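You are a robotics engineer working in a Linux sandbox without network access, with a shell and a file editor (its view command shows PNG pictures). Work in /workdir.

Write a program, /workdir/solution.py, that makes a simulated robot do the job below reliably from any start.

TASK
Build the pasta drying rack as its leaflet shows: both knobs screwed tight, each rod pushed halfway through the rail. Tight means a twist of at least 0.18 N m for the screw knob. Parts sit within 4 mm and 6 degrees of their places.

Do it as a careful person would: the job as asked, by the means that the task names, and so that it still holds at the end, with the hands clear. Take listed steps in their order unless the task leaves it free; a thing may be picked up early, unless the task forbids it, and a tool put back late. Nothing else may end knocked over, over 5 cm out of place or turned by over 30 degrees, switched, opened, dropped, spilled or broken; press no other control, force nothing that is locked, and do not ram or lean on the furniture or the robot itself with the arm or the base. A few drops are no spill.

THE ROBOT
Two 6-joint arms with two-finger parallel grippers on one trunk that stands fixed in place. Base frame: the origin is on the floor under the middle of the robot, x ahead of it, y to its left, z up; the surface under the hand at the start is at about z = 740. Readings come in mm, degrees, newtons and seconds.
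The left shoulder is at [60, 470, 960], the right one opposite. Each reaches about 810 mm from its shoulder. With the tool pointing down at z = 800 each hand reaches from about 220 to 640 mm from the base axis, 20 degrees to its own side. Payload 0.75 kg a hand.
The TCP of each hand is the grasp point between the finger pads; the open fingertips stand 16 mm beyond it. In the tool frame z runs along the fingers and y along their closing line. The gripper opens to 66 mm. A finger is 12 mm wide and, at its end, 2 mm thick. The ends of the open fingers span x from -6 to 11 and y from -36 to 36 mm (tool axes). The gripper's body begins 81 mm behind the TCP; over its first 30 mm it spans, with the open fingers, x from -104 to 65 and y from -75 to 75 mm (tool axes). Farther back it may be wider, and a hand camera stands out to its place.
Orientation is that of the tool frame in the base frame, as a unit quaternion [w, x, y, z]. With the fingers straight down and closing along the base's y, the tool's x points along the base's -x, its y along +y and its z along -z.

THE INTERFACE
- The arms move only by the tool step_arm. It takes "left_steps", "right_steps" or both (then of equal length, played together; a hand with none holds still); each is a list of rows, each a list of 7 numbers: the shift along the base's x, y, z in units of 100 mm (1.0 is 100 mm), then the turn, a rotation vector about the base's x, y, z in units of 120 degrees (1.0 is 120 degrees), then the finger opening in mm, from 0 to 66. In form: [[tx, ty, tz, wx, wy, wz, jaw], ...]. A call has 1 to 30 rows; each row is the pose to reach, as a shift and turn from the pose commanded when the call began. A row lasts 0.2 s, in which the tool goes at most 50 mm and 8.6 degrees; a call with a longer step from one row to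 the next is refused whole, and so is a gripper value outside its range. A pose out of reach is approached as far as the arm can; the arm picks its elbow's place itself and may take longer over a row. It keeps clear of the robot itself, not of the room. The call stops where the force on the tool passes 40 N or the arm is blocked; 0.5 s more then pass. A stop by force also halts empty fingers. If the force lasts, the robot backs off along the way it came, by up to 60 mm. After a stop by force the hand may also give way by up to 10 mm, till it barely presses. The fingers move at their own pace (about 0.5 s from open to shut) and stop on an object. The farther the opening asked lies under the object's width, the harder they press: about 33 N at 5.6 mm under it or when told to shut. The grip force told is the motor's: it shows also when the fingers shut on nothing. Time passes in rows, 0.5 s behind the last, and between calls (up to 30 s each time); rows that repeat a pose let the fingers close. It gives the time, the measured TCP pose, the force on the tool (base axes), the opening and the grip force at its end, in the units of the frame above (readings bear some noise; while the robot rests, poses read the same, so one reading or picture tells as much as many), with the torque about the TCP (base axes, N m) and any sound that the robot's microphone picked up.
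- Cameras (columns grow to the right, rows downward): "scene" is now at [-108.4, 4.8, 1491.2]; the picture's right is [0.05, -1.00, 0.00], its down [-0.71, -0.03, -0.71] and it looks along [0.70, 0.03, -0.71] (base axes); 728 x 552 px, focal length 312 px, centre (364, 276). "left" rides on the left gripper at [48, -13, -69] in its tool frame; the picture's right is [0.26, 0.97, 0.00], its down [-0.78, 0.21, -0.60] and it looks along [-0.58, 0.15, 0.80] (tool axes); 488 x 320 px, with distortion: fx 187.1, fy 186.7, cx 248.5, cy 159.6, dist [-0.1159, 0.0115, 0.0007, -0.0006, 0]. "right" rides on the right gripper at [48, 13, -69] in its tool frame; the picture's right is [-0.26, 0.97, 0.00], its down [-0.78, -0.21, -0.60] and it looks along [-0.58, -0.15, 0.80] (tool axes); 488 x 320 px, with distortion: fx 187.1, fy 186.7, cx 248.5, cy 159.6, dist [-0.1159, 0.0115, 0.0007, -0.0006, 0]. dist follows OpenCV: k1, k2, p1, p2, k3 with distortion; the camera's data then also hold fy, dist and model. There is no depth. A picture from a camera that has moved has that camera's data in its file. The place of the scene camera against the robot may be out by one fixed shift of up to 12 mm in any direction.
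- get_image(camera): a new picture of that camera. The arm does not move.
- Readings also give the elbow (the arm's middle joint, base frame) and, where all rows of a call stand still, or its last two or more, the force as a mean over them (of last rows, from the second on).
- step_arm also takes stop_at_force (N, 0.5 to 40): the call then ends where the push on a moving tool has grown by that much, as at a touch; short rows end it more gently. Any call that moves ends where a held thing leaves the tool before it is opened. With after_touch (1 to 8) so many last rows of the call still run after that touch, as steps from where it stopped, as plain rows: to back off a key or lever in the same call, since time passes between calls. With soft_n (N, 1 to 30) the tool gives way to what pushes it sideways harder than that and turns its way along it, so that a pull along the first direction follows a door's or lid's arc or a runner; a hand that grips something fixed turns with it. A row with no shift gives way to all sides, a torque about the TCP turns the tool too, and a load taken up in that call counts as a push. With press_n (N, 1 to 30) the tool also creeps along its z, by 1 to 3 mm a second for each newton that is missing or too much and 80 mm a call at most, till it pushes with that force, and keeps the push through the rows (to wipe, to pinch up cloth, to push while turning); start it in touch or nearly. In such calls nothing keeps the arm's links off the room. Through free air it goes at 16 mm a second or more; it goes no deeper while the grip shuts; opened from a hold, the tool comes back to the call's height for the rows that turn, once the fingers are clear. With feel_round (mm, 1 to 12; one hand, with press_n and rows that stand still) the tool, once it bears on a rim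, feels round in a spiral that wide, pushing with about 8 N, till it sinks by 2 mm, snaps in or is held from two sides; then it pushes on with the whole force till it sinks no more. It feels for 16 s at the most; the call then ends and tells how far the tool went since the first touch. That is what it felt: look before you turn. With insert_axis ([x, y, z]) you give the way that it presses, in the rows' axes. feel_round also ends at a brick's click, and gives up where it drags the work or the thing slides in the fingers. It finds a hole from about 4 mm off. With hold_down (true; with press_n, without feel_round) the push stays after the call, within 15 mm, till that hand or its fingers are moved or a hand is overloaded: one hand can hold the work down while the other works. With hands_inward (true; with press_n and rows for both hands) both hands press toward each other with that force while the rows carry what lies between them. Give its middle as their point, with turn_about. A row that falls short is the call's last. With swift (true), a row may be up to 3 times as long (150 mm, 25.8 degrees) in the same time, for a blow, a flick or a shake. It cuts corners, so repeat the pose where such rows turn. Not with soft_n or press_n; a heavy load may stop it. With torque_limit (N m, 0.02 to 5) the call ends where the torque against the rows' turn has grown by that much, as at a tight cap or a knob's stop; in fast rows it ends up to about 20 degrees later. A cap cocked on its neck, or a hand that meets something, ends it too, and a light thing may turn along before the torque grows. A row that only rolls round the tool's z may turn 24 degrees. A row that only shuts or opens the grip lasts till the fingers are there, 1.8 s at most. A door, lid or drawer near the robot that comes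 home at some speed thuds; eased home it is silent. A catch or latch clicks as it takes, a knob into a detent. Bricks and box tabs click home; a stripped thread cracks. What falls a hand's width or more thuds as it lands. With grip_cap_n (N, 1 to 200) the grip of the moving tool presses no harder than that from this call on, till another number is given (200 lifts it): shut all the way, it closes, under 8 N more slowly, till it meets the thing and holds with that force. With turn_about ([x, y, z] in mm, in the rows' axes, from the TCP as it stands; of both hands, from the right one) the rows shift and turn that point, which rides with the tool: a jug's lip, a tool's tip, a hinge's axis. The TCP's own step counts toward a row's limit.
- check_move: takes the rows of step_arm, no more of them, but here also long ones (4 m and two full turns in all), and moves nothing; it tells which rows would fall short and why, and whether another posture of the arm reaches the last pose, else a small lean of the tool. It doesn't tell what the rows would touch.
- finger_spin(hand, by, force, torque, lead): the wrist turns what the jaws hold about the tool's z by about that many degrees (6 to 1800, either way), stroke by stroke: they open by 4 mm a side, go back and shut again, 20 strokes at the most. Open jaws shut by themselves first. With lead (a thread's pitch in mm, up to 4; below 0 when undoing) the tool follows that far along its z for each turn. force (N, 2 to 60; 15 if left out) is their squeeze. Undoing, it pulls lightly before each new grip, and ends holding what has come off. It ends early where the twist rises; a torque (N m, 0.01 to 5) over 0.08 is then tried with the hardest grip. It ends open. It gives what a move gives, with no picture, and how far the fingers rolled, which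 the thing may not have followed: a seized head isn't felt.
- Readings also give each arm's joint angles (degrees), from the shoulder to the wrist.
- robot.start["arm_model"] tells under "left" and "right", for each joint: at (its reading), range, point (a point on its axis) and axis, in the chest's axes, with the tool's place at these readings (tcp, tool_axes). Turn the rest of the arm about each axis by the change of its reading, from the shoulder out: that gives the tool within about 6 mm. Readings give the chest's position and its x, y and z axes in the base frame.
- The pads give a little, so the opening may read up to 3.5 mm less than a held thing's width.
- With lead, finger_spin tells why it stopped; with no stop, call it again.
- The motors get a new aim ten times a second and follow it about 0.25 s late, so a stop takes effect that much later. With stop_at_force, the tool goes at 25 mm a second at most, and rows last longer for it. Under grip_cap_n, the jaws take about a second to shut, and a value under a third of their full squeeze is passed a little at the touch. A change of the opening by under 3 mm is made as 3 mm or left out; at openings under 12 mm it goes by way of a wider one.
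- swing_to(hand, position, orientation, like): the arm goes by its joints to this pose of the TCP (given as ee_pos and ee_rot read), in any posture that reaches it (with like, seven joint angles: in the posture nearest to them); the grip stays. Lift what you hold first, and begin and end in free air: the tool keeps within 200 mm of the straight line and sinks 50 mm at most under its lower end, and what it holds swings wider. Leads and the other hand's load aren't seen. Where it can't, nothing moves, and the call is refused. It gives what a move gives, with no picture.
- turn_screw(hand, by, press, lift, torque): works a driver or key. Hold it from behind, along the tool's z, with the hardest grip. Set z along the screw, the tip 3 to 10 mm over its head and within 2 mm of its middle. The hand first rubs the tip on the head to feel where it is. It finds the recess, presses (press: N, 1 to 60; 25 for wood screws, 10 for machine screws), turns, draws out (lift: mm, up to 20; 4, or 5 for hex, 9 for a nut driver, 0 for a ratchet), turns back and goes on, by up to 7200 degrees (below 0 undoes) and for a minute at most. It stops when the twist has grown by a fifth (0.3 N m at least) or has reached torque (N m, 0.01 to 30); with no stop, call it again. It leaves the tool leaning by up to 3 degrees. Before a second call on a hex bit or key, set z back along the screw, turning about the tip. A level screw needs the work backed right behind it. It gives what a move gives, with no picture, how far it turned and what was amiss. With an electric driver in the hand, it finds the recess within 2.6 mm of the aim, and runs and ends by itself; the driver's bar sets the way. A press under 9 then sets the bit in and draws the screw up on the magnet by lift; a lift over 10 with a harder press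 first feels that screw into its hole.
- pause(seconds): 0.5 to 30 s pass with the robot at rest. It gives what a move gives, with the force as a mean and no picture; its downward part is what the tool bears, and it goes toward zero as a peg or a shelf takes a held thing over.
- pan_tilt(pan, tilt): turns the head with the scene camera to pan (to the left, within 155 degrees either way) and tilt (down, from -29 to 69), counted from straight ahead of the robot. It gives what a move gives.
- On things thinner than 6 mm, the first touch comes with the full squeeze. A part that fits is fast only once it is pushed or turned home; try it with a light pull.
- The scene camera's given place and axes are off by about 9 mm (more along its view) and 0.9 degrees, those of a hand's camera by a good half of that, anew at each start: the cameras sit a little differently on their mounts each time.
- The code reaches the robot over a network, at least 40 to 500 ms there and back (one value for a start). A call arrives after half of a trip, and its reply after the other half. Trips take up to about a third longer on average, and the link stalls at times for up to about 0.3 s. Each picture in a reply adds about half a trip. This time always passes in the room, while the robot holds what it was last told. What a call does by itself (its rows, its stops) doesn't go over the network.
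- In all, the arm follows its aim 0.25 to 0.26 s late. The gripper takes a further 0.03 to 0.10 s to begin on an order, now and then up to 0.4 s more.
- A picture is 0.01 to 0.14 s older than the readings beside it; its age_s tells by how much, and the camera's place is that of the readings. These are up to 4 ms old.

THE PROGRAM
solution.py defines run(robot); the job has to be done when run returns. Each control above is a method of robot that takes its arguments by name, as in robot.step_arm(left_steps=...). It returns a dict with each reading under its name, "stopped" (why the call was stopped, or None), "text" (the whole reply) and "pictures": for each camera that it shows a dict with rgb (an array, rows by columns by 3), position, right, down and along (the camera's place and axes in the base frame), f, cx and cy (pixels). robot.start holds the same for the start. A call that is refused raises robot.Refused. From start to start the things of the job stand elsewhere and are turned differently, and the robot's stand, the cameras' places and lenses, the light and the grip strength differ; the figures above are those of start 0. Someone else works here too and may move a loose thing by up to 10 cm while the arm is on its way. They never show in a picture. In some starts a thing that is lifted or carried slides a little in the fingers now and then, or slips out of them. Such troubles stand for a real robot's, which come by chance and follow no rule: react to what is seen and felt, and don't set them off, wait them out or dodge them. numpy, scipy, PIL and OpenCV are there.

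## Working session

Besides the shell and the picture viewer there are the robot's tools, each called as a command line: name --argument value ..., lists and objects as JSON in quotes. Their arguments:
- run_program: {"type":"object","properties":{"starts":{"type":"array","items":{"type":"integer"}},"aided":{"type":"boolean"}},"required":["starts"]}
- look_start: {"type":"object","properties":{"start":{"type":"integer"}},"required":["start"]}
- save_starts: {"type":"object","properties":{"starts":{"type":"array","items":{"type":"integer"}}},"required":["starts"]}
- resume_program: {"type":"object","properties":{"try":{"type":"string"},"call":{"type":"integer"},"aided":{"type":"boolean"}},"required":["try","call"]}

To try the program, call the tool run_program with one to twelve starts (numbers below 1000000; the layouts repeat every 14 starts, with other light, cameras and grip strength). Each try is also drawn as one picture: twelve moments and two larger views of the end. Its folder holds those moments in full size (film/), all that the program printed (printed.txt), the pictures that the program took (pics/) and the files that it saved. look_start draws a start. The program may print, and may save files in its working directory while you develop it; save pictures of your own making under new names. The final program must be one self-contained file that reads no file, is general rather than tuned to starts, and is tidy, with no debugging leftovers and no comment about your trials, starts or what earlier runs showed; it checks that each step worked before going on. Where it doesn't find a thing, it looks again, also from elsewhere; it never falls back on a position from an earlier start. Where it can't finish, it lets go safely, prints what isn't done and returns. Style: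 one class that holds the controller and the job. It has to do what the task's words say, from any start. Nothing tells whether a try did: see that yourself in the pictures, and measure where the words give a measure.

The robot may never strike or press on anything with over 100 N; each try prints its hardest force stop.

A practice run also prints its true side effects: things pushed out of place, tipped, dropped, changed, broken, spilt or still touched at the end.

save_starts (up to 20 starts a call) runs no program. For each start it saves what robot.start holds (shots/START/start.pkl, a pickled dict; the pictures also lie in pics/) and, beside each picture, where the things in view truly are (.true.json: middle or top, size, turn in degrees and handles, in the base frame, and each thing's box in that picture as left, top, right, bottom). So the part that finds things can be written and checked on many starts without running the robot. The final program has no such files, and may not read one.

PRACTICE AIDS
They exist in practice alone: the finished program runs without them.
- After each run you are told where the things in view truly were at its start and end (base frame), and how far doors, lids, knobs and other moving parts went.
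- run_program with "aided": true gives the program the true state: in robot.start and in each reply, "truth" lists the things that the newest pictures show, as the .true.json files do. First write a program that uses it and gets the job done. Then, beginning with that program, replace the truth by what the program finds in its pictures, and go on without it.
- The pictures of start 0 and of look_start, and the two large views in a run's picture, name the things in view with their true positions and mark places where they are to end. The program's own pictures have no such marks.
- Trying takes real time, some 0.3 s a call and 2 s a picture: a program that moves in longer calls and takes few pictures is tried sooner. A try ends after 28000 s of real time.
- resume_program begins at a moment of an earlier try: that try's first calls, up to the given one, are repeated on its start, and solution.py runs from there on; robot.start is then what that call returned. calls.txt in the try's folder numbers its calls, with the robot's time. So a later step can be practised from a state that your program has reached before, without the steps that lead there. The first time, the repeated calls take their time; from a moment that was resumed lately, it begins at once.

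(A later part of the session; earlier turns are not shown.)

```bash
cd /workdir && cat src/g_build*
```

```text
    # ------------------------------------------------------------ putting parts together

    def offset(self, name):
        """How far a part is from its seat, as a twist in the seat's frame."""
        seat = self.seats[name]
        return twist(inv(self.where(seat.host) @ seat.T) @ self.where(name))

    def left(self, name):
        """How far a part still has to go along its way."""
        return -self.offset(name)[:3] @ self.seats[name].way

    def shortfall(self, name):
        """How far a part is from home; a rod can also have gone too far."""
        return abs(self.left(name)) if name.startswith("rod") else self.left(name)

    def scatter(self, name, covariance=None):
        """How uncertain a part's tips are against its seat: across its way, and along it."""
        seat = self.seats[name]
        if covariance is None:
            covariance = self.doubt(name, seat.host)
        tips = np.array([(A @ covariance @ A.T)[:3, :3] for tip in seat.tips for A in [adjoint(pose(-tip))]])
        along = tips @ seat.way @ seat.way
        return np.sqrt([(np.trace(tips, axis1=1, axis2=2) - along).max(), along.max()])

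    def observe(self, name):
        """Posts the free hand where its camera tells most about how a held part meets its seat."""
        seat, hand, T = self.seats[name], self.nodes[name].parent, self.where(name)
        poses = [self.aim_at(name, left) for left in np.linspace(0, seat.depth + 30, 3)]
        claimed = np.vstack([self.q[hand], self.reach(hand, np.array(poses + [poses[0] @ pose(-50 * Z)]))])
        known = inv(self.doubt(name, seat.host))
        shown = {n: (self.nodes[n].kind, self.where(n), self.surroundings(n)) for n in [name] + seat.guides}

        def information(view, n):
            weight, J = self.contour(view, *shown[n])[3:]
            pull = J.T @ weight / 0.4**2
            A = (J.T * weight) @ J / 0.4**2 - np.outer(pull, pull) / (weight.sum() / 0.4**2 + 16)
            to_part = adjoint(inv(shown[n][1]) @ T)
            return to_part.T @ self.temper(view, A, len(J)) @ A @ to_part * (len(J) > 20) + 1e-4 * np.eye(6)

        def worth(view):
            noise = inv(information(view, name)) + inv(sum(information(view, n) for n in seat.guides))
            across, along = self.scatter(name, inv(known + inv(noise)))
            return -np.hypot(across, along) - 0.015 * view.effort

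        mouth = carry(self.where(seat.host) @ seat.T @ pose(-seat.depth * seat.way), seat.tips)
        points = np.vstack([mouth, carry(T, seat.tips)])
        self.visit(OTHER[hand], self.viewpoints(OTHER[hand], points, (120, 260), (10, 70), 25, claimed[~np.isnan(claimed[:, 0])]), worth)

    def aim_at(self, name, left):
        """The tool pose that brings the held part so far short of its seat.

        Once the part has entered, the seat guides it, and only a slip along its way counts.
        """
        seat, grip = self.seats[name], self.nodes[name].T
        if seat.entered is not None:
            grip = seat.entered @ pose((inv(seat.entered) @ grip)[:3, 3] @ seat.way * seat.way)
        return self.where(seat.host) @ seat.T @ pose(-left * seat.way) @ inv(grip)

    def measure(self, name, limits=np.inf):
        """How far a held part is seen to be short of its seat, looking from new sides till it is so certain."""
        hand = self.nodes[name].parent
        seen = self.check_grip(name, [hand, OTHER[hand]])
        for _ in range(2):
            if name not in seen or not seen.intersection(self.seats[name].guides) or (self.scatter(name) > limits).any():
                self.observe(name)
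                seen |= self.check_grip(name, [OTHER[hand]])
        if name not in seen:
            raise Setback(f"the {name} can't be seen in the fingers")
        log("   offset", self.offset(name), "sd", self.scatter(name).round(2).tolist())
        return self.left(name)

    def advance(self, name, left, pace, push=None, limits=np.inf):
        """Moves the held part to so far short of its seat; returns how far short it is seen to be."""
        hand, goal = self.nodes[name].parent, self.aim_at(name, left)
        if np.isnan(self.reach(hand, goal)[0]):
            raise Setback(f"the {name} can't be brought to its place in this grip")
        self.glide(hand, goal, pace, push)
        return self.measure(name, limits)

    def back_out(self, name):
        """Draws a held part straight back till it is clear of its seat."""
        seat, hand = self.seats[name], self.nodes[name].parent
        way = self.where(seat.host)[:3, :3] @ seat.T[:3, :3] @ seat.way
        self.glide(hand, pose((self.left(name) - seat.depth - 25) * way) @ self.where(hand), 6, 0 * Z)
        seat.entered = None

    def insert(self, plan, **seat):
        """Fetches a part and slides it into a seat.

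        The seat is a pose T on a host. The part gets there along a way (in its own frame), by a
        depth, with its tips ahead; the guides are the parts that show where it has to go in.
        """
        name, hand, depth = plan.name, plan.hand, seat["depth"]
        seat = self.seats[name] = SimpleNamespace(hold=plan.hold, entered=None, **seat)
        self.fetch(plan)
        self.travel(hand, self.reach(hand, self.aim_at(name, depth + 30)))
        self.check_grip(name, [hand])
        for attempt in range(9):
            if attempt % 2 == 0:
                self.observe(name)
            self.advance(name, depth + 16, 10, limits=(0.8, 1.5))
            self.advance(name, depth + 5, 6)
            grip = self.nodes[name].T
            if self.advance(name, depth - 7, 3, 0 * Z) < depth - 2.7:
                seat.entered = grip
                if self.slide(name) if name.startswith("rod") else self.push_home(name):
                    return self.release(name)
            self.back_out(name)
        raise Setback(f"the {name} does not go in")

    def push_home(self, name):
        """Pushes the held part the rest of its way; tells whether it got there."""
        return any(self.advance(name, -beyond, 5, 0 * Z) < 2 for beyond in (4, 8, 12))

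    def slide(self, name):
        """Slides a rod along in a light grip, which slips before the rod can jam and tip the rack.

        Tells whether the rod is far enough in to stay.
        """
        node, seat = self.nodes[name], self.seats[name]
        self.set_jaw(node.parent, 0, LIGHT_GRIP)
        for _ in range(10):
            left = self.left(name)
            if abs(left) < 1.2 or np.linalg.norm((inv(seat.entered) @ node.T)[:3, 3]) > 14:
                break
            step = np.clip(left + 0.5 * np.sign(left), -35, 35)
            self.P[node.slot, node.slot] += np.diag(np.square([0.5 + 0.06 * abs(step), 0, 0, 0, 0, 0]))
            self.advance(name, left - step, 6, 0 * Z, (np.inf, 1 if abs(left) < 35 else 3))
        if self.left(name) < seat.depth - 25:
            return True
        self.set_jaw(node.parent, 0)
        return False

    def release(self, name):
        """Lets go of a part that is in its seat, and sees how it stays there."""
        seat, node = self.seats[name], self.nodes[name]
        hand, seat.entered = node.parent, None
        self.glide(hand, self.where(hand), 5, 0 * Z)
        self.add(name, seat.host, self.relative(name, seat.host)[0], np.r_[1 + np.abs(seat.way), 1, 1, 1], node.kind)
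        if node.kind == "post":
            # Its foot stands on the socket's floor, which no picture shows.
            self.fuse(name, seat.host, seat.T, np.diag([2, 2, 100, 0, 0, 0]), np.zeros(6))
        self.let_go(hand, seat.hold.opening)
        if not any([self.look(camera, self.landmarks(name)).fits[name].seen for camera in (hand, OTHER[hand])]):
            self.suspects.add(name)
            raise Setback(f"the {name} did not stay in its place")
        log("   final", self.offset(name), self.scatter(name))

    def reseat(self, name):
        """Takes a part that sits short of its seat, or beyond it, and slides it there."""
        seat = self.seats[name]
        plan = self.choose(name, HANDS, seat.hold, (self.where(seat.host) @ seat.T)[None], 0 * Z)
        if plan is None:
            raise Setback(f"the {name} is out of place and out of reach")
        self.grasp(plan)
        seat.entered = inv(self.where(plan.hand)) @ self.where(seat.host) @ seat.T @ pose(-self.left(name) * seat.way)
        self.observe(name)
        if not (self.slide(name) if name.startswith("rod") else self.push_home(name)):
            self.back_out(name)
            raise Setback(f"the {name} does not go home")
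        self.release(name)

    def set_post(self):
        taken = [np.sign(self.seats[n].T[0, 3]) for n in self.mounted("post")]
        seats = np.concatenate([pose((s * SOCKET_X, 0, SOCKET_FLOOR)) @ turns(Z, 4) for s in (-1, 1) if s not in taken])
        places, depth = self.where("base 1") @ seats, COLLAR_TOP - SOCKET_FLOOR
        plan = cheapest(self.choose(n, HANDS, SHAPES["post"].holds[0], places, (depth + 30) * Z, -places[:, 1, 3] / 100)
                        for n in self.loose("post"))
        if plan is None:
            return self.bring_near("post", ["right"])
        self.insert(plan, host="base 1", T=seats[plan.place], way=-Z, depth=depth,
                    tips=lattice((-13, 13), (-13, 13), [0]), guides=["base 1"])

    def set_rail(self):
        a, b = sorted((carry(self.nodes[n].T, STUD_TOP * Z[None])[0] for n in self.parts("post")), key=lambda p: p[0])
        middle = [*(a + b)[:2] / 2, SOCKET_FLOOR + POST_HEIGHT + RAIL_HEIGHT / 2]
        seats = pose(middle, np.arctan2(b[1] - a[1], b[0] - a[0]) / DEG * Z) @ turns(Z, 2)
        depth = STUD_TOP - POST_HEIGHT
        plan = self.choose("rail 1", HANDS, SHAPES["rail"].holds[0], self.where("base 1") @ seats, (depth + 30) * Z)
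        if plan is None:
            return self.bring_near("rail", ["right"])
        self.insert(plan, host="base 1", T=seats[plan.place], way=-Z, depth=depth,
                    tips=lattice((-SOCKET_X, SOCKET_X), [0], [-RAIL_HEIGHT / 2]), guides=self.parts("post"))

    def set_knob(self):
        """Puts a knob on a free stud, as far as it goes without turning; the left knob is meant for the left stud."""
        taken = [self.nodes[n].parent for n in self.mounted("knob")]
        seats = [(n, pose((KNOB_SEAT + THREAD) * Z) @ T) for n in self.parts("post") if n not in taken for T in turns(Z, 12)]
        places, depth = np.array([self.where(n) @ T for n, T in seats]), STUD_TOP - KNOB_SEAT - THREAD
        ys = {n: self.where(n)[1, 3] for n in self.loose("knob")}
        plan = cheapest(self.choose(n, HANDS, SHAPES["knob"].holds[0], places, (depth + 30) * Z,
                                    -np.clip((y - np.mean(list(ys.values()))) * places[:, 1, 3] / 1e4, -1, 1)) for n, y in ys.items())
        if plan is None:
            return self.bring_near("knob", HANDS)
        host, T = seats[plan.place]
        self.insert(plan, host=host, T=T, way=-Z, depth=depth, tips=np.zeros((1, 3)), guides=[host, "rail 1"])

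    def tighten(self, name):
        """Screws a knob down in long strokes of the wrist, then twists it till the fingers slip."""
        hold, host = SHAPES["knob"].holds[0], self.nodes[name].parent
        upright = hold.grips[hold.grips[:, 2, 2] < -0.999]
        height = np.clip(self.nodes[name].T[2, 3] - KNOB_SEAT, 0, THREAD)

        def goal(grip, above=0):
            return self.where(host) @ pose((KNOB_SEAT + height + above) * Z) @ grip

        hand = min(HANDS, key=lambda h: self.strain(h, goal(upright), 44, [name]).min())
        wound = np.abs(self.reach(hand, goal(upright, 40))[:, 5] - SIDE[hand] * STROKE / 2)
        grip = upright[np.nan_to_num(wound, nan=999).argmin()]
        self.go_home(OTHER[hand])
        self.jaw[hand] = hold.opening
        self.travel(hand, self.reach(hand, goal(grip, 40)))
        self.sight(hand, name, 0.5)
        self.glide(hand, goal(grip, 20))
        self.glide(hand, goal(grip), 6)
        snug = False
        for _ in range(14):
            self.settle(hand, goal(grip), (1.2, 1.2, 2))
            if not self.pinch(hand, hold):
                break
            if snug:
                torque = np.mean([self.roll(hand, 8, 4)[0] for _ in range(4)][1:])
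                log("   torque", torque, self.opening[hand], twist(inv(goal(grip)) @ self.where(hand)))
                if torque > TIGHT:
                    self.tight.add(name)
                    break
            else:
                torque, stopped = self.roll(hand, STROKE, torque_limit=0.2)
                snug = torque > 0.15 or stopped
                height = 0 if snug else max(height - STROKE / 360, 0)
                log("   stroke", self.reply["time"], self.reply[hand + "_wrist_torque"], self.opening[hand], twist(inv(goal(grip)) @ self.where(hand)))
            self.set_jaw(hand, 44)
            self.roll(hand, twist(inv(self.where(hand)) @ goal(grip) @ about(Z, STROKE / 2))[5] - STROKE / 2)
        self.add(name, host, pose((KNOB_SEAT + height) * Z), [0.3, 0.3, 2, 0.3, 0.3, 0.1], "knob")
        self.let_go(hand, hold.opening)
        self.sight(hand, name, 0.5)
        log("   final", twist(self.nodes[name].T))
        if name not in self.tight:
            raise Setback(f"the {name} does not get tight")

    def set_rod(self):
        """Pushes a rod halfway through the rail, filling the holes from right to left."""
        rail, depth, rolls = self.where("rail 1"), ROD_HALF + 13, np.arange(-15, 16, 5)
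        front = about(Z, -90 * np.sign(rail[1, 0]))
        taken = [round((inv(front) @ self.seats[n].T)[1, 3] / HOLE_PITCH) for n in self.mounted("rod")]
        hole = min(k for k in range(-3, 4) if k not in taken)
        seats, plans = front @ pose(hole * HOLE_PITCH * Y) @ about(X, rolls), []
        for name in self.loose("rod"):
            for hold, flip in zip(SHAPES["rod"].holds, turns(Z, 2)):
                plans.append(self.choose(name, ["left"], hold, rail @ seats @ flip, -(depth + 30) * (rail @ front)[:3, 0],
                                         0.3 * (rolls / 15)**2 + self.where(name)[1, 3] / 60))
                if plans[-1]:
                    plans[-1].flip = flip
        plan = cheapest(plans)
        if plan is None:
            return self.bring_near("rod", ["left"], lambda places: 4 * places[:, 1, 0]**2)
        self.insert(plan, host="rail 1", T=seats[plan.place] @ plan.flip, way=plan.flip[:3, 0], depth=depth,
                    tips=carry(plan.flip, ROD_HALF * X[None]), guides=["rail 1"])
```

```bash
cd /workdir && cat src/a_geom.py
```

```text
"""Builds the pasta drying rack: posts, rail, knobs, then rods.

Lengths are in mm and angles in degrees. A pose is a 4x4 matrix, a twist a shift and a
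rotation vector. One Kalman filter holds the arms' and cameras' errors and the pose of every
part; it is fed by fitting the parts' outlines to the edges in the pictures.
"""
from types import SimpleNamespace

import cv2
import numpy as np
from scipy.sparse.csgraph import dijkstra
from scipy.spatial.transform import Rotation

DEG = np.pi / 180
X, Y, Z = AXES = np.eye(3)
TABLE = 740.0
HANDS = ("left", "right")
SIDE = {"left": 1, "right": -1}
OTHER = {"left": "right", "right": "left"}
OPEN, PAD, BACK = 66.0, 9 * Z, 55.0


class Setback(Exception):
    """A step did not work out and has to be tried afresh."""


def cheapest(plans):
    return min(filter(None, plans), key=lambda plan: plan.cost, default=None)


# ---------------------------------------------------------------- poses

def unit(v):
    return v / np.maximum(np.linalg.norm(v, axis=-1, keepdims=True), 1e-9)


def pose(shift=(0, 0, 0), turn=(0, 0, 0)):
    """Pose(s) from a shift and a rotation vector."""
    shift, turn = np.broadcast_arrays(np.asarray(shift, float), np.asarray(turn, float))
    T = np.zeros(shift.shape[:-1] + (4, 4))
    R = Rotation.from_rotvec(turn.reshape(-1, 3) * DEG).as_matrix()
    T[..., :3, :3] = R.reshape(shift.shape + (3,))
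    T[..., :3, 3] = shift
    T[..., 3, 3] = 1
    return T


def about(axis, angle):
    """Turn(s) about one axis."""
    return pose(turn=np.multiply.outer(angle, axis))


def turns(axis, n):
    return about(axis, np.arange(n) * 360 / n)


def twist(T):
    return np.r_[T[:3, 3], Rotation.from_matrix(T[:3, :3]).as_rotvec() / DEG]


def nudge(d):
    return pose(d[..., :3], d[..., 3:])


def inv(T):
    return np.linalg.inv(T)


def carry(T, points):
    """Points (n, 3) moved by pose(s) T."""
    return points @ np.swapaxes(T[..., :3, :3], -1, -2) + T[..., None, :3, 3]


def adjoint(T):
    """Maps a twist in the frame T to the same twist in the outer frame."""
    R = T[:3, :3]
    return np.block([[R, np.cross(T[:3, 3], R.T).T * DEG], [np.zeros((3, 3)), R]])


def gap(A, B):
    """Distance and angle between two poses."""
    d = twist(inv(A) @ B)
    return np.linalg.norm(d[:3]), np.linalg.norm(d[3:])


# ---------------------------------------------------------------- the arm

SHOULDER = {h: np.array([60.0, 470.0 * SIDE[h], 960.0]) for h in HANDS}
UPPER_ARM, FOREARM, WRIST = np.array([59.55, 0, 300]), 300.0, 199.7
JOINT_RANGE = np.array([[-170, 170], [-95, 67], [18, 165], [-170, 170], [10, 113], [-170, 170]])
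HOME = np.array([10.0, -20, 90, 0, 90, 0])
JOINT_AXIS = (2, 1, 1, 0, 1, 0)
PLATFORM = (pose((-110, 0, TABLE)), np.array([290, 700, 95]))
MAST = (pose((-150, 0, 1100)), np.array([80, 150, 500]))
PEDESTAL = 75.0

# Standard deviations: joint offsets and their give under gravity, what these leave unexplained,
# the noise of a camera's pose, and the error of an outline.
JOINT_ERRORS = [1.2, 1.2, 1.2, 3, 3, 3, 0.01, 0.6, 0.5, 0.4, 0.4, 0.01]
SAG = np.array([0, 1.6, 0.6, 0.2, 0.2, 0])
FRICTION = np.array([0.17, 0.3, 0.15, 0.15, 0.2, 0.3])
LOAD_FRICTION = np.array([0, 0.9, 0.35, 0.1, 0.1, 0])
STIFFNESS = np.array([2.0, 3.0, 3.0, 0.5, 1.0, 0.5])
WOBBLE = [0.4, 0.4, 0.4, 0.1, 0.1, 0.1]
SHOT = [0.15, 0.15, 0.15, 0.06, 0.06, 0.06]
MODEL_ERROR = [0.15, 0.15, 0.15, 0.06, 0.06, 0.06]


def joint_signs(hand):
    s = -SIDE[hand]
    return np.array([s, 1, 1, s, 1, s])


def links(hand, q):
    """Frames behind each of the six joints, and the tool's, for joint angles q (..., 6)."""
    angles = (q - [0, 0, 90, 0, 0, 0]) * joint_signs(hand)
    offsets = (SHOULDER[hand], 0 * X, UPPER_ARM, 0 * X, FOREARM * X, 0 * X)
    frames, T = [], np.eye(4)
    for j, offset in enumerate(offsets):
        T = T @ pose(offset, np.multiply.outer(angles[..., j], AXES[JOINT_AXIS[j]]))
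        frames.append(T)
    return np.stack(frames + [T @ pose(WRIST * X, 90 * Y)], -3)


def tool_pose(hand, q):
    return links(hand, q)[..., 6, :, :]


def joint_twists(hand, F):
    """The twist that a degree of each joint makes, for the frames F."""
    return np.transpose([adjoint(F[j])[:, 3 + JOINT_AXIS[j]] for j in range(6)]) * joint_signs(hand)


def joint_angles(hand, T):
    """Joint angles for tool pose(s) T, elbow up and wrist bent down; NaN out of reach."""
    w = T[..., :3, 3] - WRIST * T[..., :3, 2] - SHOULDER[hand]
    d, a = np.linalg.norm(w, axis=-1), np.linalg.norm(UPPER_ARM)
    crank = np.arctan2(UPPER_ARM[0], UPPER_ARM[2])
    with np.errstate(invalid="ignore"):
        lift = np.arcsin(w[..., 2] / d) + np.arccos((a * a + d * d - FOREARM**2) / (2 * a * d))
        bend = np.arccos((a * a + FOREARM**2 - d * d) / (2 * a * FOREARM))
    arm = np.stack([np.arctan2(w[..., 1], w[..., 0]), np.pi / 2 - lift - crank,
                    np.pi - bend + crank], -1) / DEG
    known = np.nan_to_num(arm)
    M = inv(about(Z, known[..., 0]) @ about(Y, known[..., 1] + known[..., 2] - 90))
    M = M @ T @ about(Y, -90)
    wrist = np.stack([np.arctan2(M[..., 1, 0], -M[..., 2, 0]),
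                      np.arccos(np.clip(M[..., 0, 0], -1, 1)),
                      np.arctan2(M[..., 0, 1], M[..., 0, 2])], -1) / DEG
    return np.concatenate([arm, wrist], -1) * joint_signs(hand)


def loads(hand, q):
    """Gravity's torque on each joint, in parts of its largest."""
    F = links(hand, q)
    masses = [(1, UPPER_ARM * 0.7, 0.8), (2, 150 * X, 0.7), (6, -110 * Z, 1.0)]
    torque = np.zeros(np.shape(q))
    for link, centre, kg in masses:
        at = carry(F[..., link, :, :], centre[None])[..., 0, :]
        for j in range(min(link, 5) + 1):
            lever = np.cross(at - F[..., j, :3, 3], -Z)
            torque[..., j] += kg * (lever * F[..., j, :3, JOINT_AXIS[j]]).sum(-1)
    return torque * joint_signs(hand) / [1, 1100, 500, 90, 90, 90]


def chain(a, b, ra, rb, n):
    """A row of balls (x, y, z, radius)."""
    return np.linspace([*a, ra], [*b, rb], n)


def hand_balls(hand, opening):
    """Balls that cover the gripper, in the tool frame."""
    finger = np.vstack([chain((2.5 + 2.5 * s, 2, 13), (2.5 + 17 * s, 16, -53), 4.5, 12.5, 11) for s in (-1, 1)]
                       + [chain((-8, 19, -65), (8, 19, -65), 14.5, 14.5, 2)])
    finger[:, 1] += opening / 2
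    body = [(-80, 0, -103, 28), (-48, 0, -112, 26), (-5, 50, -100, 30), (-5, -50, -100, 30),
            (0, 0, -110, 36), (0, 0, -150, 38), (0, 0, -195, 40), (48, -13 * SIDE[hand], -92, 20)]
    return np.vstack([finger, finger * [1, -1, 1, 1], body])


# ---------------------------------------------------------------- the parts

WOOD, SLATE, BROWN, STEEL, HOLE, BARE = range(6)
SOCKET_X, SOCKET_FLOOR, COLLAR_TOP = 130.0, 18.0, 40.0
POST_HEIGHT, STUD_TOP = 150.0, 185.0
RAIL_HEIGHT, HOLE_PITCH = 24.0, 32.0
KNOB_SEAT, THREAD, STROKE = POST_HEIGHT + RAIL_HEIGHT, 6.0, 300.0
TIGHT = 0.18 + 0.055  # N m: what the knob needs, and the wrist's own friction
ROD_HALF, LIGHT_GRIP = 110.0, 5.0
BENCH, BENCH_SKEW, TRAIL = 360 + 25j, -10.0, 140.0
PATIENCE = 3000.0


def outline(centre, tangent, face1, face2, radius, material, flat=False):
    """Rows that describe points on a rounded edge between two faces, or on a flat marking."""
    columns = np.broadcast_arrays(centre, tangent, face1, face2, np.array([radius, material, flat]))
    return np.hstack(columns).astype(float)


def box_outline(centre, half, radius, material):
    rows = []
    for a in range(3):
        length = half[a] - radius - 1.5
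        along = np.linspace(-length, length, int(np.clip(length / 1.5, 7, 40)))[:, None] * AXES[a]
        for s, t in ((1, 1), (1, -1), (-1, 1), (-1, -1)):
            n1, n2 = s * AXES[a - 1], t * AXES[a - 2]
            corner = centre + (n1 + n2) * (np.array(half) - radius)
            rows.append(outline(corner + along, AXES[a], n1, n2, radius, material))
    return np.vstack(rows)


def circle(axis, n):
    """Radial and tangent directions round an axis."""
    radial = turns(axis, n)[:, :3, :3] @ np.roll(axis, 1)
    return radial, np.cross(axis, radial)


def cylinder_outline(axis, low, high, radius, rounding, material, n):
    along = np.linspace(low + rounding + 1, high - rounding - 1, int(np.clip((high - low) / 3, 3, 40)))
    rows = [outline(along[:, None] * axis, axis, 0 * X, 0 * X, radius, material)]
    radial, tangent = circle(axis, n)
    for end, s in ((low, -1), (high, 1)):
        rim = (end - s * rounding) * axis + (radius - rounding) * radial
        rows.append(outline(rim, tangent, s * axis, radial, rounding, material))
    return np.vstack(rows)


def hole_outline(centre, normal, radius, n):
    """The rim of a dark disc in wood: a hole, or the shaded end of a rod."""
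    radial, tangent = circle(normal, n)
    return outline(centre + radius * radial, tangent, normal, -radial, 0, HOLE, True)


def collar_outline(x):
    along = np.linspace(-13, 13, 9)[:, None]
    return np.vstack([outline([x, 0, 39.8] + 17.6 * n + along * np.cross(Z, n), np.cross(Z, n),
                              Z, n, 0, STEEL, True) for n in (X, Y, -X, -Y)])


def lattice(xs, ys, zs):
    return np.stack(np.meshgrid(xs, ys, zs), -1).reshape(-1, 3).astype(float)


def hold(width, opening, frames, point, tilts, pad=PAD):
    """Tool poses that pinch at a point of each frame, closing along its y, tilted from its -z."""
    tools = pose(point) @ about(Y, 180.0 - np.array(tilts)) @ pose(-pad)
    return SimpleNamespace(width=width, opening=opening, grips=(frames[:, None] @ tools).reshape(-1, 4, 4))


# For each kind of part: how many there are, boxes that hold it, balls that cover it, points inside
# it, the ways it can lie on the table (the first is the usual one), the ways it is put down, the
# ways to hold it, and its outline.
SHAPES = {
    "base": SimpleNamespace(
        count=1, material=SLATE, inset=1,
        boxes=[((0, 0, 10), (155, 55, 8))] + [((s * SOCKET_X, 0, 29), (17.8, 17.8, 11)) for s in (-1, 1)],
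        balls=np.zeros((0, 4)),
        inside=lattice(np.linspace(-149, 149, 9), (-49, -32, 32, 49), [9]),
        lies=[pose()],
        holds=[hold(35, 56, turns(Z, 4), 33 * Z, range(0, 71, 10))],
        outline=np.vstack([box_outline(10 * Z, (155, 55, 8), 2.5, SLATE),
                           collar_outline(SOCKET_X), collar_outline(-SOCKET_X)])),
    "rod": SimpleNamespace(
        count=7, material=WOOD, inset=2.5,
        boxes=[((0, 0, 0), (ROD_HALF, 6, 6))],
        balls=chain(-104 * X, 104 * X, 7, 7, 17),
        inside=lattice(np.linspace(-107, 107, 15), (-1.5, 1.5), [1]),
        lies=[pose(18 * Z), pose(6 * Z), pose(22 * Z)],
        stands=[pose(6 * Z)], axis=0 * X,
        holds=[hold(12, 22, turns(Z, 2)[k:k + 1], (-45, 0, -2), range(5, 36, 5)) for k in (0, 1)]
        + [hold(12, 22, np.concatenate(about(X, [-20, 0, 20])[:, None] @ turns(Z, 2)), (-x, 0, -2), range(-30, 56, 12))
           for x in (0, 45)],
        outline=np.vstack([cylinder_outline(X, -ROD_HALF, ROD_HALF, 6, 1.5, WOOD, 16)]
                          + [hole_outline((ROD_HALF - 0.25) * n, n, 5.35, 16) for n in (X, -X)])),
    "rail": SimpleNamespace(
        count=1, material=WOOD, inset=1,
        boxes=[((0, 0, 0), (148, 13, 12))],
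        balls=chain(-137 * X, 137 * X, 16, 16, 15),
        inside=lattice(np.linspace(-143, 143, 9), (-7, 7), (-5, 7)),
        lies=[pose(12 * Z), pose(13 * Z, 90 * X)],
        stands=[pose(12 * Z)], axis=0 * X,
        holds=[hold(25, 46, np.concatenate(turns(X, 4)[:, None] @ turns(Z, 2)), (-15, 0, 2), range(-30, 51, 10))],
        outline=np.vstack([box_outline(0 * Z, (148, 13, 12), 0.3, WOOD)]
                          + [hole_outline(s * SOCKET_X * X + 12 * n, n, 3.5, 8) for s in (-1, 1) for n in (Z, -Z)]
                          + [hole_outline(k * HOLE_PITCH * X + 12 * n, n, 6.2, 12) for k in range(-3, 4) for n in (Y, -Y)])),
    "post": SimpleNamespace(
        count=2, material=WOOD, inset=1,
        boxes=[((0, 0, 75), (13, 13, 75)), ((0, 0, 167.5), (3, 3, 17.5))],
        balls=chain(14 * Z, 172 * Z, 17, 16, 9),
        inside=lattice((-7, 7), (-7, 7), np.linspace(6, 144, 8)),
        lies=[pose(), pose((-75, 0, 13), 90 * Y)],
        stands=[pose(), pose((-75, 0, 13), 90 * Y)], axis=0 * X,
        holds=[hold(26, 50, turns(Z, 4), 126 * Z, range(-30, 61, 10)),
               hold(26, 50, turns(Z, 4), 100 * Z, range(70, 121, 10)),
               hold(6, 36, turns(Z, 36), 170 * Z, range(30, 76, 5))],
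        outline=box_outline(75 * Z, (13, 13, 75), 1.2, WOOD)),
    "knob": SimpleNamespace(
        count=2, material=BROWN, inset=4.5,
        boxes=[((0, 0, 22), (16, 16, 6)), ((0, 0, 8), (10, 10, 8))],
        balls=np.array([[0, 0, 16, 18.0]]),
        inside=np.vstack([12 * circle(Z, 12)[0] + 22 * Z, 5 * circle(Z, 6)[0] + 10 * Z, [25 * Z]]),
        lies=[pose(), pose((-15, 0, 9.5), 70 * Y), pose(28 * Z, 180 * X)],
        stands=[pose(), pose((-15, 0, 9.5), 70 * Y)], axis=Z,
        holds=[hold(32, 52, turns(Z, 24), 22 * Z, tilts, 4 * Z) for tilts in ((0, 15, 30, 45, 53, 60), range(75, 151, 15))],
        outline=np.vstack([cylinder_outline(Z, 16, 28, 15.4, 2.5, BROWN, 36),
                           cylinder_outline(Z, 0, 17, 10, 1.3, BROWN, 24)])),
}


# ---------------------------------------------------------------- pictures

def camera_pose(picture):
    R = np.transpose([picture["right"], picture["down"], picture["along"]])
    return pose(picture["position"], Rotation.from_matrix(R).as_rotvec() / DEG)


def lens_of(picture, carrier, noise):
    """A camera's data, with its pose on the frame that carries it and how much its edges scatter."""
    return SimpleNamespace(focal=np.array([picture["f"], picture.get("fy", picture["f"])]),
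                           centre=np.array([picture["cx"], picture["cy"]]) - 0.5,
                           dist=picture.get("dist", np.zeros(5)), size=np.array(picture["rgb"].shape[1::-1]),
                           mount=inv(carrier) @ camera_pose(picture), noise=noise)


def project(lens, points):
    """Pixels of points in the camera's frame."""
    xy = points[..., :2] / np.maximum(points[..., 2:], 1.0)
    r2 = np.minimum((xy**2).sum(-1, keepdims=True), 9)
    k1, k2, p1, p2, k3 = lens.dist
    p = np.array([p2, p1])
    xy = xy * (1 + r2 * (k1 + r2 * (k2 + r2 * k3)) + 2 * (xy @ p)[..., None]) + r2 * p
    return xy * lens.focal + lens.centre


def in_picture(lens, points, border=4):
    uv = project(lens, points)
    inside = ((uv > border) & (uv < lens.size - 1 - border)).all(-1)
    return inside & (points[..., 2] > 15) & (points[..., 2] > 0.4 * np.linalg.norm(points, axis=-1))


def looks_like(material, colour):
    """Whether white-balanced colours can belong to a material."""
    r, g, b = np.moveaxis(colour, -1, 0)
    light = (r + g + b) / 3
    yellow, red = (g - b) / (3 * light + 0.1), (r - g) / (3 * light + 0.1)
    if material == WOOD:
        return (yellow > 0.11 - 0.075 * light) & (red > 0.035) & (r > 0.15)
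    if material == BROWN:
        return (red > 0.03) & (red < yellow + 0.1) & (yellow < 0.12 - 0.09 * light) & (light < 0.75)
    if material == BARE:
        return (np.abs(red) < 0.025) & (np.abs(yellow) < 0.035) & (light > 0.6)
    return (np.abs(red + 0.01) < 0.06) & (np.abs(yellow) < 0.08) & (light < 0.5)


def sample(image, uv):
    return cv2.remap(image, uv.astype(np.float32), None, cv2.INTER_CUBIC, borderMode=cv2.BORDER_REPLICATE)


def edge_candidates(image, uv, normal, material, reach):
    """Up to four edges of the right kind along each outward normal, in pixels from uv."""
    s = np.arange(-reach - 3, reach + 3.01, 0.5)
    line = uv[:, None] + s[:, None] * normal[:, None]
    profile = sum(sample(image, line + k * normal[:, None, ::-1] * [-1, 1]) for k in (-1, 0, 1)) / 3
    step, inner, outer = profile[:, 6:-2] - profile[:, 2:-6], profile[:, :-8], profile[:, 8:]
    rise, strength = step.mean(-1), np.linalg.norm(step, axis=-1)
    wood_in, wood_out = looks_like(WOOD, inner), looks_like(WOOD, outer) & (outer[..., 0] > 0.5 * inner[..., 0])
    warm_in, warm_out = ((c[..., 0] - c[..., 2]) / (c.sum(-1) + 0.1) for c in (inner, outer))
    fits = np.choose(material[:, None], [
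        (wood_in | (warm_in > 0.06) & (warm_out < 0.035)) & ~wood_out,
        looks_like(SLATE, inner) & ~wood_out & (rise > 0.12),
        ((warm_in > 0.03) | (inner.mean(-1) < 0.15)) & (rise > 0.05 + 0.15 * inner.mean(-1)),
        ~wood_in & looks_like(SLATE, outer) & (rise < -0.08),
        wood_in & (rise < -0.25 * inner.mean(-1))])
    a, b, c = strength[:, :-2], strength[:, 1:-1], strength[:, 2:]
    peak = (b > a) & (b >= c) & (b > 0.1) & fits[:, 1:-1]
    found = np.where(peak, s[5:-5] + 0.25 * (a - c) / np.minimum(a - 2 * b + c, -1e-6), 1e3)
    nearest = np.argsort(np.abs(found), axis=1)[:, :4]
    return np.take_along_axis(found, nearest, 1), np.take_along_axis(np.sign(rise[:, 1:-1]), nearest, 1)


def rays(lens):
    """Directions, in the camera's frame, of every second pixel."""
    uv = lattice(*(np.arange(0, n, 2) + 0.5 for n in lens.size), [0])[:, :2]
    xy = (uv - lens.centre) / lens.focal
    for _ in range(25):
        xy += (uv - project(lens, np.c_[xy, np.ones(len(xy))] * 10)) / lens.focal
    return unit(np.c_[xy, np.ones(len(xy))])


def hidden(points, eye, boxes, balls):
    """Which lines of sight from points (..., 3) to the eye meet a box or a ball."""
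    ray = eye - points
    length = np.linalg.norm(ray, axis=-1, keepdims=True)
    ray = ray / length
    along = ray @ balls[:, :3].T - (ray * points).sum(-1, keepdims=True)
    away = (balls[:, :3]**2).sum(-1) - 2 * points @ balls[:, :3].T + (points**2).sum(-1, keepdims=True)
    along_ray = np.clip(along, 0, length - 12)
    blocked = (away - along_ray * (2 * along - along_ray) < balls[:, 3]**2).any(-1)
    for T, half in boxes:
        start, d = (points - T[:3, 3]) @ T[:3, :3], ray @ T[:3, :3] + 1e-9
        enter = ((-np.sign(d) * half - start) / d).max(-1)
        leave = ((np.sign(d) * half - start) / d).min(-1)
        blocked |= (leave > np.maximum(enter, 0.5)) & (enter < length[..., 0])
    return blocked
```

```bash
cd /workdir && cat src/b_see.py
```

```text
class PastaRack:
    """The controller and the job."""

    def __init__(self, robot):
        self.robot = robot
        self.rng = np.random.default_rng(0)
        self.nodes, self.P = {}, np.zeros((0, 0))
        self.white, self.fixtures = {}, {"platform": PLATFORM, "mast": MAST}
        self.aim, self.jaw, self.width = {}, {hand: OPEN for hand in HANDS}, {}
        self.heading = {hand: np.ones(6, int) for hand in HANDS}
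        self.trim = {hand: np.zeros((2, 6)) for hand in HANDS}
        self.barred, self.bumped = {hand: [] for hand in HANDS}, None
        self.seats, self.tight, self.suspects, self.bench, self.unrest = {}, set(), set(), pose(), 0
        self.q, self.opening, self.errors, self.visited = {}, {}, {}, {hand: [HOME] for hand in HANDS}
        for hand in HANDS:
            self.add(hand, hand + " stand", pose(), WOBBLE)
        self.read(robot.start)
        self.lens = {hand: lens_of(robot.start["pictures"][hand], tool_pose(hand, self.q[hand]), 1) for hand in HANDS}
        self.uncalibrate()

    # ------------------------------------------------------------ the filter

    def add(self, name, parent, T, sigma, kind=None):
        """Enters a frame into the filter, or enters it anew, with fresh uncertainty."""
        if name in self.nodes:
            slot = self.nodes[name].slot
        else:
            slot = slice(len(self.P), len(self.P) + len(sigma))
            self.P = np.pad(self.P, (0, len(sigma)))
        self.P[slot], self.P[:, slot] = 0, 0
        self.P[slot, slot] = np.diag(np.square(sigma)) if np.ndim(sigma) == 1 else sigma
        self.nodes[name] = SimpleNamespace(parent=parent, T=T, slot=slot, kind=kind)
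        return self.nodes[name]

    def uncalibrate(self):
        """Takes the arms and cameras to be as they are told, with all the errors that they may have."""
        self.lens.pop("scene", None)
        for hand in HANDS:
            self.add(hand + " stand", None, pose(SHOULDER[hand]), [5, 5, 5, 0.3, 0.3, 0.01])
            self.add(hand + " camera", hand, self.lens[hand].mount, [4, 4, 9, 0.5, 0.5, 0.5])
            self.errors[hand] = self.add(hand + " joints", None, None, JOINT_ERRORS)
            self.errors[hand].value = np.zeros(12)

    def read(self, reply):
        self.reply, self.halted = reply, reply["stopped"] or "out of reach" in reply["text"]
        for hand in HANDS:
            w, *xyz = reply[hand + "_ee_rot"]
            told = pose(reply[hand + "_ee_pos"], Rotation.from_quat([*xyz, w]).as_rotvec() / DEG)
            self.locate(hand, np.delete(np.array(reply[hand + "_joint angles"], float), 2), 0.035, told)
            self.opening[hand] = reply[hand + "_gripper_width"]

    def locate(self, hand, q, sigma, told):
        """Takes in joint angles of some accuracy, refined by the tool's pose as it is told."""
        F = links(hand, q)
        weight = np.array([10, 10, 10, 15, 15, 15])
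        J = adjoint(inv(F[6])) @ joint_twists(hand, F) * weight[:, None]
        q = q + np.linalg.solve(J.T @ J + np.eye(6) / sigma**2, J.T @ (twist(inv(F[6]) @ told) * weight))
        node, keep = self.nodes[hand], np.exp(-np.linalg.norm(q - self.q.get(hand, q)) / 80)
        node.T = nudge(keep * twist(node.T))
        self.P[node.slot] *= keep
        self.P[:, node.slot] *= keep
        self.P[node.slot, node.slot] += (1 - keep**2) * np.diag(np.square(WOBBLE))
        self.q[hand] = q

    def true_angles(self, hand, q):
        offset, give = self.errors[hand].value.reshape(2, 6)
        return q + offset + give * loads(hand, q)

    def true_links(self, hand, q):
        stand = self.nodes[hand + " stand"].T @ pose(-SHOULDER[hand])
        F = stand @ links(hand, self.true_angles(hand, q))
        F[..., 6, :, :] = F[..., 6, :, :] @ self.nodes[hand].T
        return F

    def where(self, name):
        if name is None:
            return np.eye(4)
        if name in HANDS:
            return self.true_links(name, self.q[name])[6]
        return self.where(self.nodes[name].parent) @ self.nodes[name].T

    def sensitivity(self, name):
        """How a frame moves, as a twist in the base frame, with each entry of the state."""
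        if name is None:
            return np.zeros((6, len(self.P)))
        node = self.nodes[name]
        G = self.sensitivity(node.parent)
        G[:, node.slot] += adjoint(self.where(name))
        if name in HANDS:
            J = joint_twists(name, self.true_links(name, self.q[name]))
            G[:, self.errors[name].slot] = np.hstack([J, J * loads(name, self.q[name])])
        return G

    def relative(self, name, viewer):
        """A frame's pose in another one, and how that pose moves with the state."""
        T = self.where(name)
        G = adjoint(inv(T)) @ (self.sensitivity(name) - self.sensitivity(viewer))
        return inv(self.where(viewer)) @ T, G

    def doubt(self, name, viewer):
        G = self.relative(name, viewer)[1]
        return G @ self.P @ G.T

    def fuse(self, name, viewer, measured, information, gradient):
        """Iterated Kalman update with a measurement of one frame's pose in another."""
        total = np.zeros(len(self.P))
        for _ in range(3):
            T, G = self.relative(name, viewer)
            gain = self.P @ G.T @ inv(np.eye(6) + information @ G @ self.P @ G.T)
            step = gain @ (gradient + information @ (G @ total - twist(inv(measured) @ T))) - total
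            total += step
            for node in self.nodes.values():
                if node.T is None:
                    node.value += step[node.slot]
                else:
                    node.T = node.T @ nudge(step[node.slot])
        self.P -= gain @ information @ G @ self.P
        self.P = (self.P + self.P.T) / 2

    # ------------------------------------------------------------ seeing

    def parts(self, kind=None):
        return [n for n, node in self.nodes.items() if node.kind and kind in (None, node.kind)]

    def loose(self, kind=None):
        return [n for n in self.parts(kind) if self.nodes[n].parent is None]

    def mounted(self, kind=None):
        return [n for n in self.parts(kind) if self.nodes[n].parent not in (None, *HANDS)]

    def boxes(self, names, grow=0.0):
        return [(T @ pose(centre), np.add(half, grow)) for n in names for T in [self.where(n)]
                for centre, half in SHAPES[self.nodes[n].kind].boxes]

    def balls(self, hand, q=None, opening=None, load=None):
        """Balls that cover an arm at joint angles q, and those of its load (in the tool frame)."""
        F = self.true_links(hand, self.q[hand] if q is None else q)
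        tool = hand_balls(hand, self.opening[hand] if opening is None else opening)
        groups = [(1, np.vstack([chain(0 * X, 300 * Z, 50, 35, 6), [*UPPER_ARM, 50]])), (2, chain(0 * X, 250 * X, 50, 42, 6)),
                  (6, tool if load is None else np.vstack([tool, load]))]
        centres = np.concatenate([carry(F[..., k, :, :], b[:, :3]) for k, b in groups], -2)
        radii = np.concatenate([b[:, 3] for _, b in groups])
        return np.concatenate([centres, np.broadcast_to(radii[:, None], centres[..., :1].shape)], -1)

    def photo(self, camera):
        """A picture, white-balanced on the bare table."""
        picture = self.robot.get_image(camera=camera)["pictures"][camera]
        if camera in HANDS:
            self.locate(camera, self.q[camera], 0.3, camera_pose(picture) @ inv(self.lens[camera].mount))
        elif camera not in self.lens:
            self.lens[camera] = lens_of(picture, pose(), 3)
            self.add(camera + " camera", None, self.lens[camera].mount, [8, 8, 16, 0.8, 0.8, 0.8])
        self.add("shot", camera + " camera", pose(), SHOT)
        view = SimpleNamespace(camera=camera, lens=self.lens[camera])
        self.refresh(view)
        table = lattice(np.arange(240, 760, 15), np.arange(-400, 500, 15), [TABLE])
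        table = carry(inv(view.T), table[~hidden(table, view.T[:3, 3], self.boxes(self.parts(), 10), view.balls)])
        u, v = project(view.lens, table[in_picture(view.lens, table)]).astype(int).T
        if len(u) > 60 or camera not in self.white:
            colours = picture["rgb"][v, u].astype(np.float32)
            self.white[camera] = np.median(colours[colours.sum(1) >= np.median(colours.sum(1))], 0)
        view.image = picture["rgb"] / self.white[camera]
        return view

    def refresh(self, view):
        """Notes where the camera, the arms and the base are for the newest picture."""
        view.T, view.balls = self.where("shot"), np.vstack([self.balls(h) for h in HANDS])
        view.base = self.where("base 1") if "base 1" in self.parts() else None
        view.doubt = self.doubt("shot", None if view.base is None else "base 1")

    def align(self, views):
        """Shifts earlier pictures by what has been learnt about the base's place since."""
        for view in views:
            if view.base is not None:
                shift = self.where("base 1") @ inv(view.base)
                view.T, view.base, view.balls[:, :3] = shift @ view.T, shift @ view.base, carry(shift, view.balls[:, :3])

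    def surroundings(self, but=None):
        """The boxes of the parts, and of the wooden ones, against which wood shows no edge."""
        names = [n for n in self.parts() if n != but]
        return self.boxes(names, 1.5), self.boxes([n for n in names if SHAPES[self.nodes[n].kind].material == WOOD], 0.5)

    def contour(self, view, kind, T, surroundings):
        """The visible outline of a part at pose T, and how its pixels move outward with that pose."""
        shape, seen_from = SHAPES[kind], inv(view.T) @ T
        rows = np.vstack([shape.outline, shape.outline[shape.outline[:, 14] == 0]])
        centre, tangent, face1, face2 = rows[:, :12].reshape(-1, 4, 3).transpose(1, 0, 2)
        sight = unit(inv(seen_from)[:3, 3] - centre)
        out = unit(np.cross(tangent, sight))
        out[len(shape.outline):] *= -1
        flat = rows[:, 14] == 1
        out[flat] = face2[flat]
        keep = np.minimum((out * face1).sum(1), (out * face2).sum(1)) >= 0
        facing = np.array([(sight * face1).sum(1), (sight * face2).sum(1)])
        keep &= (np.abs(facing).max(0) > 0.1) | ~face1.any(1)
        # Seen at a grazing angle, the slate mirrors the table.
        keep &= (facing.max(0) > 0.25) | (rows[:, 13] != SLATE)
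        keep[flat] = facing[0, flat] > 0.25
        points = centre + rows[:, 12:13] * out
        keep &= in_picture(view.lens, carry(seen_from, points))
        own = [(T @ pose(c), np.subtract(half, shape.inset)) for c, half in shape.boxes]
        eye, spots, (solid, wooden) = view.T[:3, 3], carry(T, points[keep]), surroundings
        backed = hidden(spots, 11 * spots - 10 * eye, wooden, view.balls[:0]) & (rows[keep, 13] <= SLATE)
        keep[keep] = ~hidden(spots, eye, solid + own, view.balls) & ~backed
        points, tangent, out = points[keep], tangent[keep], out[keep]
        uv, ahead, beside = (project(view.lens, carry(seen_from, points + d))
                             for d in (0, 0.1 * tangent, 0.1 * out))
        normal = unit((ahead - uv)[:, ::-1] * [1, -1])
        normal *= np.sign((normal * (beside - uv)).sum(1))[:, None]
        weight = np.minimum(1, 10 * np.linalg.norm(ahead - uv, axis=1))
        moved = project(view.lens, carry(seen_from @ nudge(0.01 * np.eye(6)), points))
        return uv, normal, rows[keep, 13].astype(int), weight, ((moved - uv) * normal).sum(-1).T / 0.01

    @staticmethod
    def temper(view, information, count):
        """A factor that allows for the likeness of neighbouring points' errors, and for the outline's."""
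        return inv((1 + count / 50) * view.lens.noise**2 * np.eye(6) + information @ np.diag(np.square(MODEL_ERROR)))

    def fit(self, view, kind, start, doubt, surroundings, x=np.zeros(6), limit=30):
        """Fits a part's outline to a picture, given a pose with this covariance and a first guess."""
        prior, reach, spread = inv(doubt + 1e-6 * np.eye(6)), None, 0
        for _ in range(6):
            T = start @ nudge(x)
            uv, normal, material, weight, J = self.contour(view, kind, T, surroundings)
            if len(uv) < 8:
                return SimpleNamespace(T=start, shown=0, matched=0, share=0, wrong=0, score=0, spread=spread, shift=0)
            first = reach is None
            if first:
                spread = np.sqrt(((J @ doubt) * J).sum(1).max())
                reach = np.clip(3 * spread, 3, limit)
            found, polarity = edge_candidates(view.image, uv, normal, material, int(reach))
            d = np.zeros(8)
            if first:
                guesses = self.rng.multivariate_normal(np.zeros(6), doubt, int(50 * reach), method="eigh")
                guesses *= min(1, reach / spread / 2.5)
                guesses[0] = 0
                miss = np.abs((guesses @ J.T)[..., None] - found).min(-1)
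                score = np.exp(-miss**2 / (0.03 * reach**2 + 1)) @ weight
                d[:6] = guesses[(score - 0.1 * ((guesses @ prior) * guesses).sum(1)).argmax()]
            for k in range(7):
                pick = np.abs(found - (J @ d[:6])[:, None]).argmin(1)[:, None]
                K = np.c_[J, np.ones(len(J)), np.take_along_axis(polarity, pick, 1)]
                offset = np.take_along_axis(found, pick, 1)[:, 0]
                miss = offset - K @ d
                w = np.clip(1 - (miss / max(1.3, 0.45 * reach * 0.8**k))**2, 0, 1)**2 * weight / 0.4**2
                A, b = K.T @ (w[:, None] * K) + np.diag([0] * 6 + [16, 10]), K.T @ (w * offset)
                d = np.linalg.solve(A + np.pad(prior, (0, 2)), b - np.r_[prior @ x, 0, 0])
            x = x + d[:6]
            if reach <= 3 and not first:
                break
            reach = max(3, reach / 2.5)
        good = np.abs(offset - K @ d) < 1
        across = (J @ d[:6])[:, None, None] + np.array([[-2.0], [2.0]])
        inner, outer = sample(view.image, uv[:, None] + across * normal[:, None]).transpose(1, 0, 2)
        wrong = (~good & (material == SHAPES[kind].material) & ~looks_like(SHAPES[kind].material, inner)
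                 & (np.linalg.norm(inner - outer, axis=1) < 0.3 * outer.mean(1)) & (inner.mean(1) > 0.3))
        # The edges' brightness bias is eliminated.
        bias = A[:6, 6:] @ inv(A[6:, 6:])
        A, b = A[:6, :6] - bias @ A[6:, :6], b[:6] - bias @ b[6:]
        temper = self.temper(view, A, good.sum())
        shown = max((good | (material == SHAPES[kind].material)).sum(), 1)
        return SimpleNamespace(T=start @ nudge(x), about=T, information=temper @ A, gradient=temper @ b,
                               shown=shown, matched=good.sum(), share=good.sum() / shown, wrong=wrong.sum() / shown,
                               score=good.sum() - wrong.sum() - 0.5 * x @ prior @ x, spread=spread, shift=np.abs(J @ x).max(),
                               uv=uv, good=good, miss=offset - K @ d, bad=wrong, material=material,  # dev
                               surprise=np.sqrt(x @ prior @ x))

    def track(self, view, names, play):
        """Updates the filter with these parts' outlines in the newest picture.

        For some parts, play holds the covariance of a shift that they may have made, along with
        all that is mounted on them.
        """
        results, shifts = {}, np.zeros_like(self.P)
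        for name, covariance in play.items():
            shifts[self.nodes[name].slot, self.nodes[name].slot] = covariance
        for name in names:
            G = self.relative(name, "shot")[1]
            still, doubt = G @ self.P @ G.T, G @ (self.P + shifts) @ G.T
            given = (view, self.nodes[name].kind, self.where(name), doubt, self.surroundings(name))
            fit = self.fit(*given)
            for guess in self.rng.multivariate_normal(np.zeros(6), doubt, int(min(2 * fit.spread, 30)), method="eigh"):
                if fit.share < 0.8 or fit.wrong > 0.04:
                    fit = max(fit, self.fit(*given, guess, 12), key=lambda f: f.score)
            fit.seen = (fit.matched >= 10 + fit.shift / 2 and fit.share > min(0.35 + 0.03 * fit.shift, 0.65)
                        and fit.wrong < 0.12 and fit.surprise < 7)
            if fit.seen:
                pull = fit.gradient + fit.information @ twist(inv(self.where(name)) @ fit.about)
                stayed, moved = (pull @ S @ np.linalg.solve(M, pull) - np.linalg.slogdet(M)[1]
                                 for S in (still, doubt) for M in [np.eye(6) + fit.information @ S])
                fit.moved = moved > stayed + 3
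                if fit.moved:
                    made = shifts * G.any(0)
                    self.P, shifts = self.P + made, shifts - made
                self.fuse(name, "shot", inv(view.T) @ fit.about, fit.information, fit.gradient)
                self.refresh(view)
            results[name] = fit
        return results

    def look(self, camera, names=None, play={}):
        view = self.photo(camera)
        if self.mounted():
            slides = {n: np.diag([9, 0.04, 0.04, 0, 0.2, 0.2]) for n in self.mounted("rod")}
            play = {"base 1": self.resting(self.where("base 1"), 2, spin=1), **slides, **play}
        view.fits = self.track(view, self.parts() if names is None else names, play)
        return view

    def evidence(self, view, material, known):
        """For each pixel, how much it speaks for a part of this material that isn't known yet."""
        eye = view.T[:3, 3]
        far = eye + 2000 * rays(view.lens) @ view.T[:3, :3].T

        def covered(boxes, balls):
            mask = np.concatenate([hidden(chunk, eye, boxes, balls) for chunk in np.array_split(far, 20)])
            mask = mask.reshape(view.lens.size[::-1] // 2).astype(np.uint8)
            return cv2.resize(mask, tuple(view.lens.size), interpolation=cv2.INTER_NEAREST) > 0

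        alike = [n for n in known if SHAPES[self.nodes[n].kind].material != SLATE]
        dark = [] if material == WOOD else [box for n, box in self.fixtures.items() if n.startswith(("platform", "rest"))]
        value = np.where(looks_like(BARE, view.image), -1.5, -0.3)
        value[covered(self.boxes(known, 2), view.balls[:0])] = 0
        value[looks_like(material, view.image)] = 1
        value[covered(self.boxes(alike, 3) + dark, view.balls)] = 0
        return cv2.GaussianBlur(value, (0, 0), 0.7)

    def search(self, kind, views, count, lie):
        """Poses of up to so many parts of a kind, lying in this way, that these pictures show and the filter lacks."""
        shape, known = SHAPES[kind], self.parts()
        maps = [self.evidence(view, shape.material, known) for view in views]

        def support(points):
            total = 0
            for view, value in zip(views, maps):
                local = carry(inv(view.T), points.reshape(-1, 3))
                uv = np.clip(project(view.lens, local).round().astype(int), 0, view.lens.size - 1)
                total = total + value[uv[:, 1], uv[:, 0]] * in_picture(view.lens, local, 0)
            return total.reshape(points.shape[:-1])

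        spots = lattice(np.arange(190, 820, 3), np.arange(-600, 700, 3), [TABLE])
        spots = spots[np.argsort(-support(spots + carry(lie, shape.inside).mean(0)))[:2500]]
        x = np.c_[np.repeat(spots, 12, 0), self.rng.uniform(-180, 180, 12 * len(spots))]
        for spread in (3, 2, 1, 1):
            guesses = pose(x[:, :3], x[:, 3:] * Z) @ lie
            score = support(carry(guesses, shape.inside)).mean(1)
            cell = np.round(np.c_[x[:, :2] / 12, x[:, 3] % 180 / 20])
            order = np.argsort(-score)
            best = order[np.sort(np.unique(cell[order], axis=0, return_index=True)[1])[:300]]
            x = np.vstack([x[best], np.repeat(x[best], 20, 0)
                           + spread * self.rng.normal(size=(20 * len(best), 4)) * [1, 1, 0, 1.5]])

        def overlap(A, B, within):
            a, b = carry(A, shape.inside), carry(B, shape.inside)
            return (np.linalg.norm(a[:, None] - b, axis=-1).min(1) < within).mean()

        tried, fitted, sure, around = [], [], [], self.surroundings()
        for T in guesses[best[score[best] > 0.3]]:
            if any(overlap(T, other, 8) > 0.4 for other in tried) or any(overlap(T, other, 12) for other in sure):
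                continue
            if len(tried) == 6 + 3 * count or len(sure) == count:
                break
            tried.append(T)
            for view in views + views:
                fit = self.fit(view, kind, T, self.resting(T, 2.5), around)
                T = fit.T if fit.share > 0.45 else T
            fits = [self.fit(view, kind, T, self.resting(T, 2.5) + self.leeway(view, T), around) for view in views]
            share, wrong = self.tally(fits)
            if share > 0.7 and wrong < (0.12 if kind == "base" else 0.06):
                fitted.append((sum(1.5 * f.matched - 0.5 * f.shown for f in fits), T))
                sure += [T] * int(share > 0.8 and wrong < 0.02)
        found = []
        for _, T in sorted(fitted, key=lambda g: -g[0]):
            if len(found) < count and not any(overlap(T, other, 12) for other in found):
                found.append(T)
        return found

    @staticmethod
    def tally(fits):
        """The share of an outline that the best two pictures bear out, and the share that all of them gainsay."""
        best = sorted(fits, key=lambda f: f.matched / (f.shown + 15))[-2:]
        return (sum(f.matched for f in best) / (sum(f.shown for f in best) + 10),
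                sum(f.wrong * f.shown for f in fits) / (sum(f.shown for f in fits) + 1))

    @staticmethod
    def leeway(view, T):
        """Covariance of the pose T in a picture whose camera has not been fixed by the base."""
        A = adjoint(inv(T) @ view.T)
        return A @ view.doubt @ A.T * (view.base is None)

    @staticmethod
    def resting(T, sigma, level=0.05, spin=None):
        """Covariance, in its own frame, of a part that lies on the table at about this pose."""
        turn = np.kron(np.eye(2), T[:3, :3].T)
        return turn @ np.diag(np.square([sigma, sigma, level, level, level, spin or sigma])) @ turn.T
```

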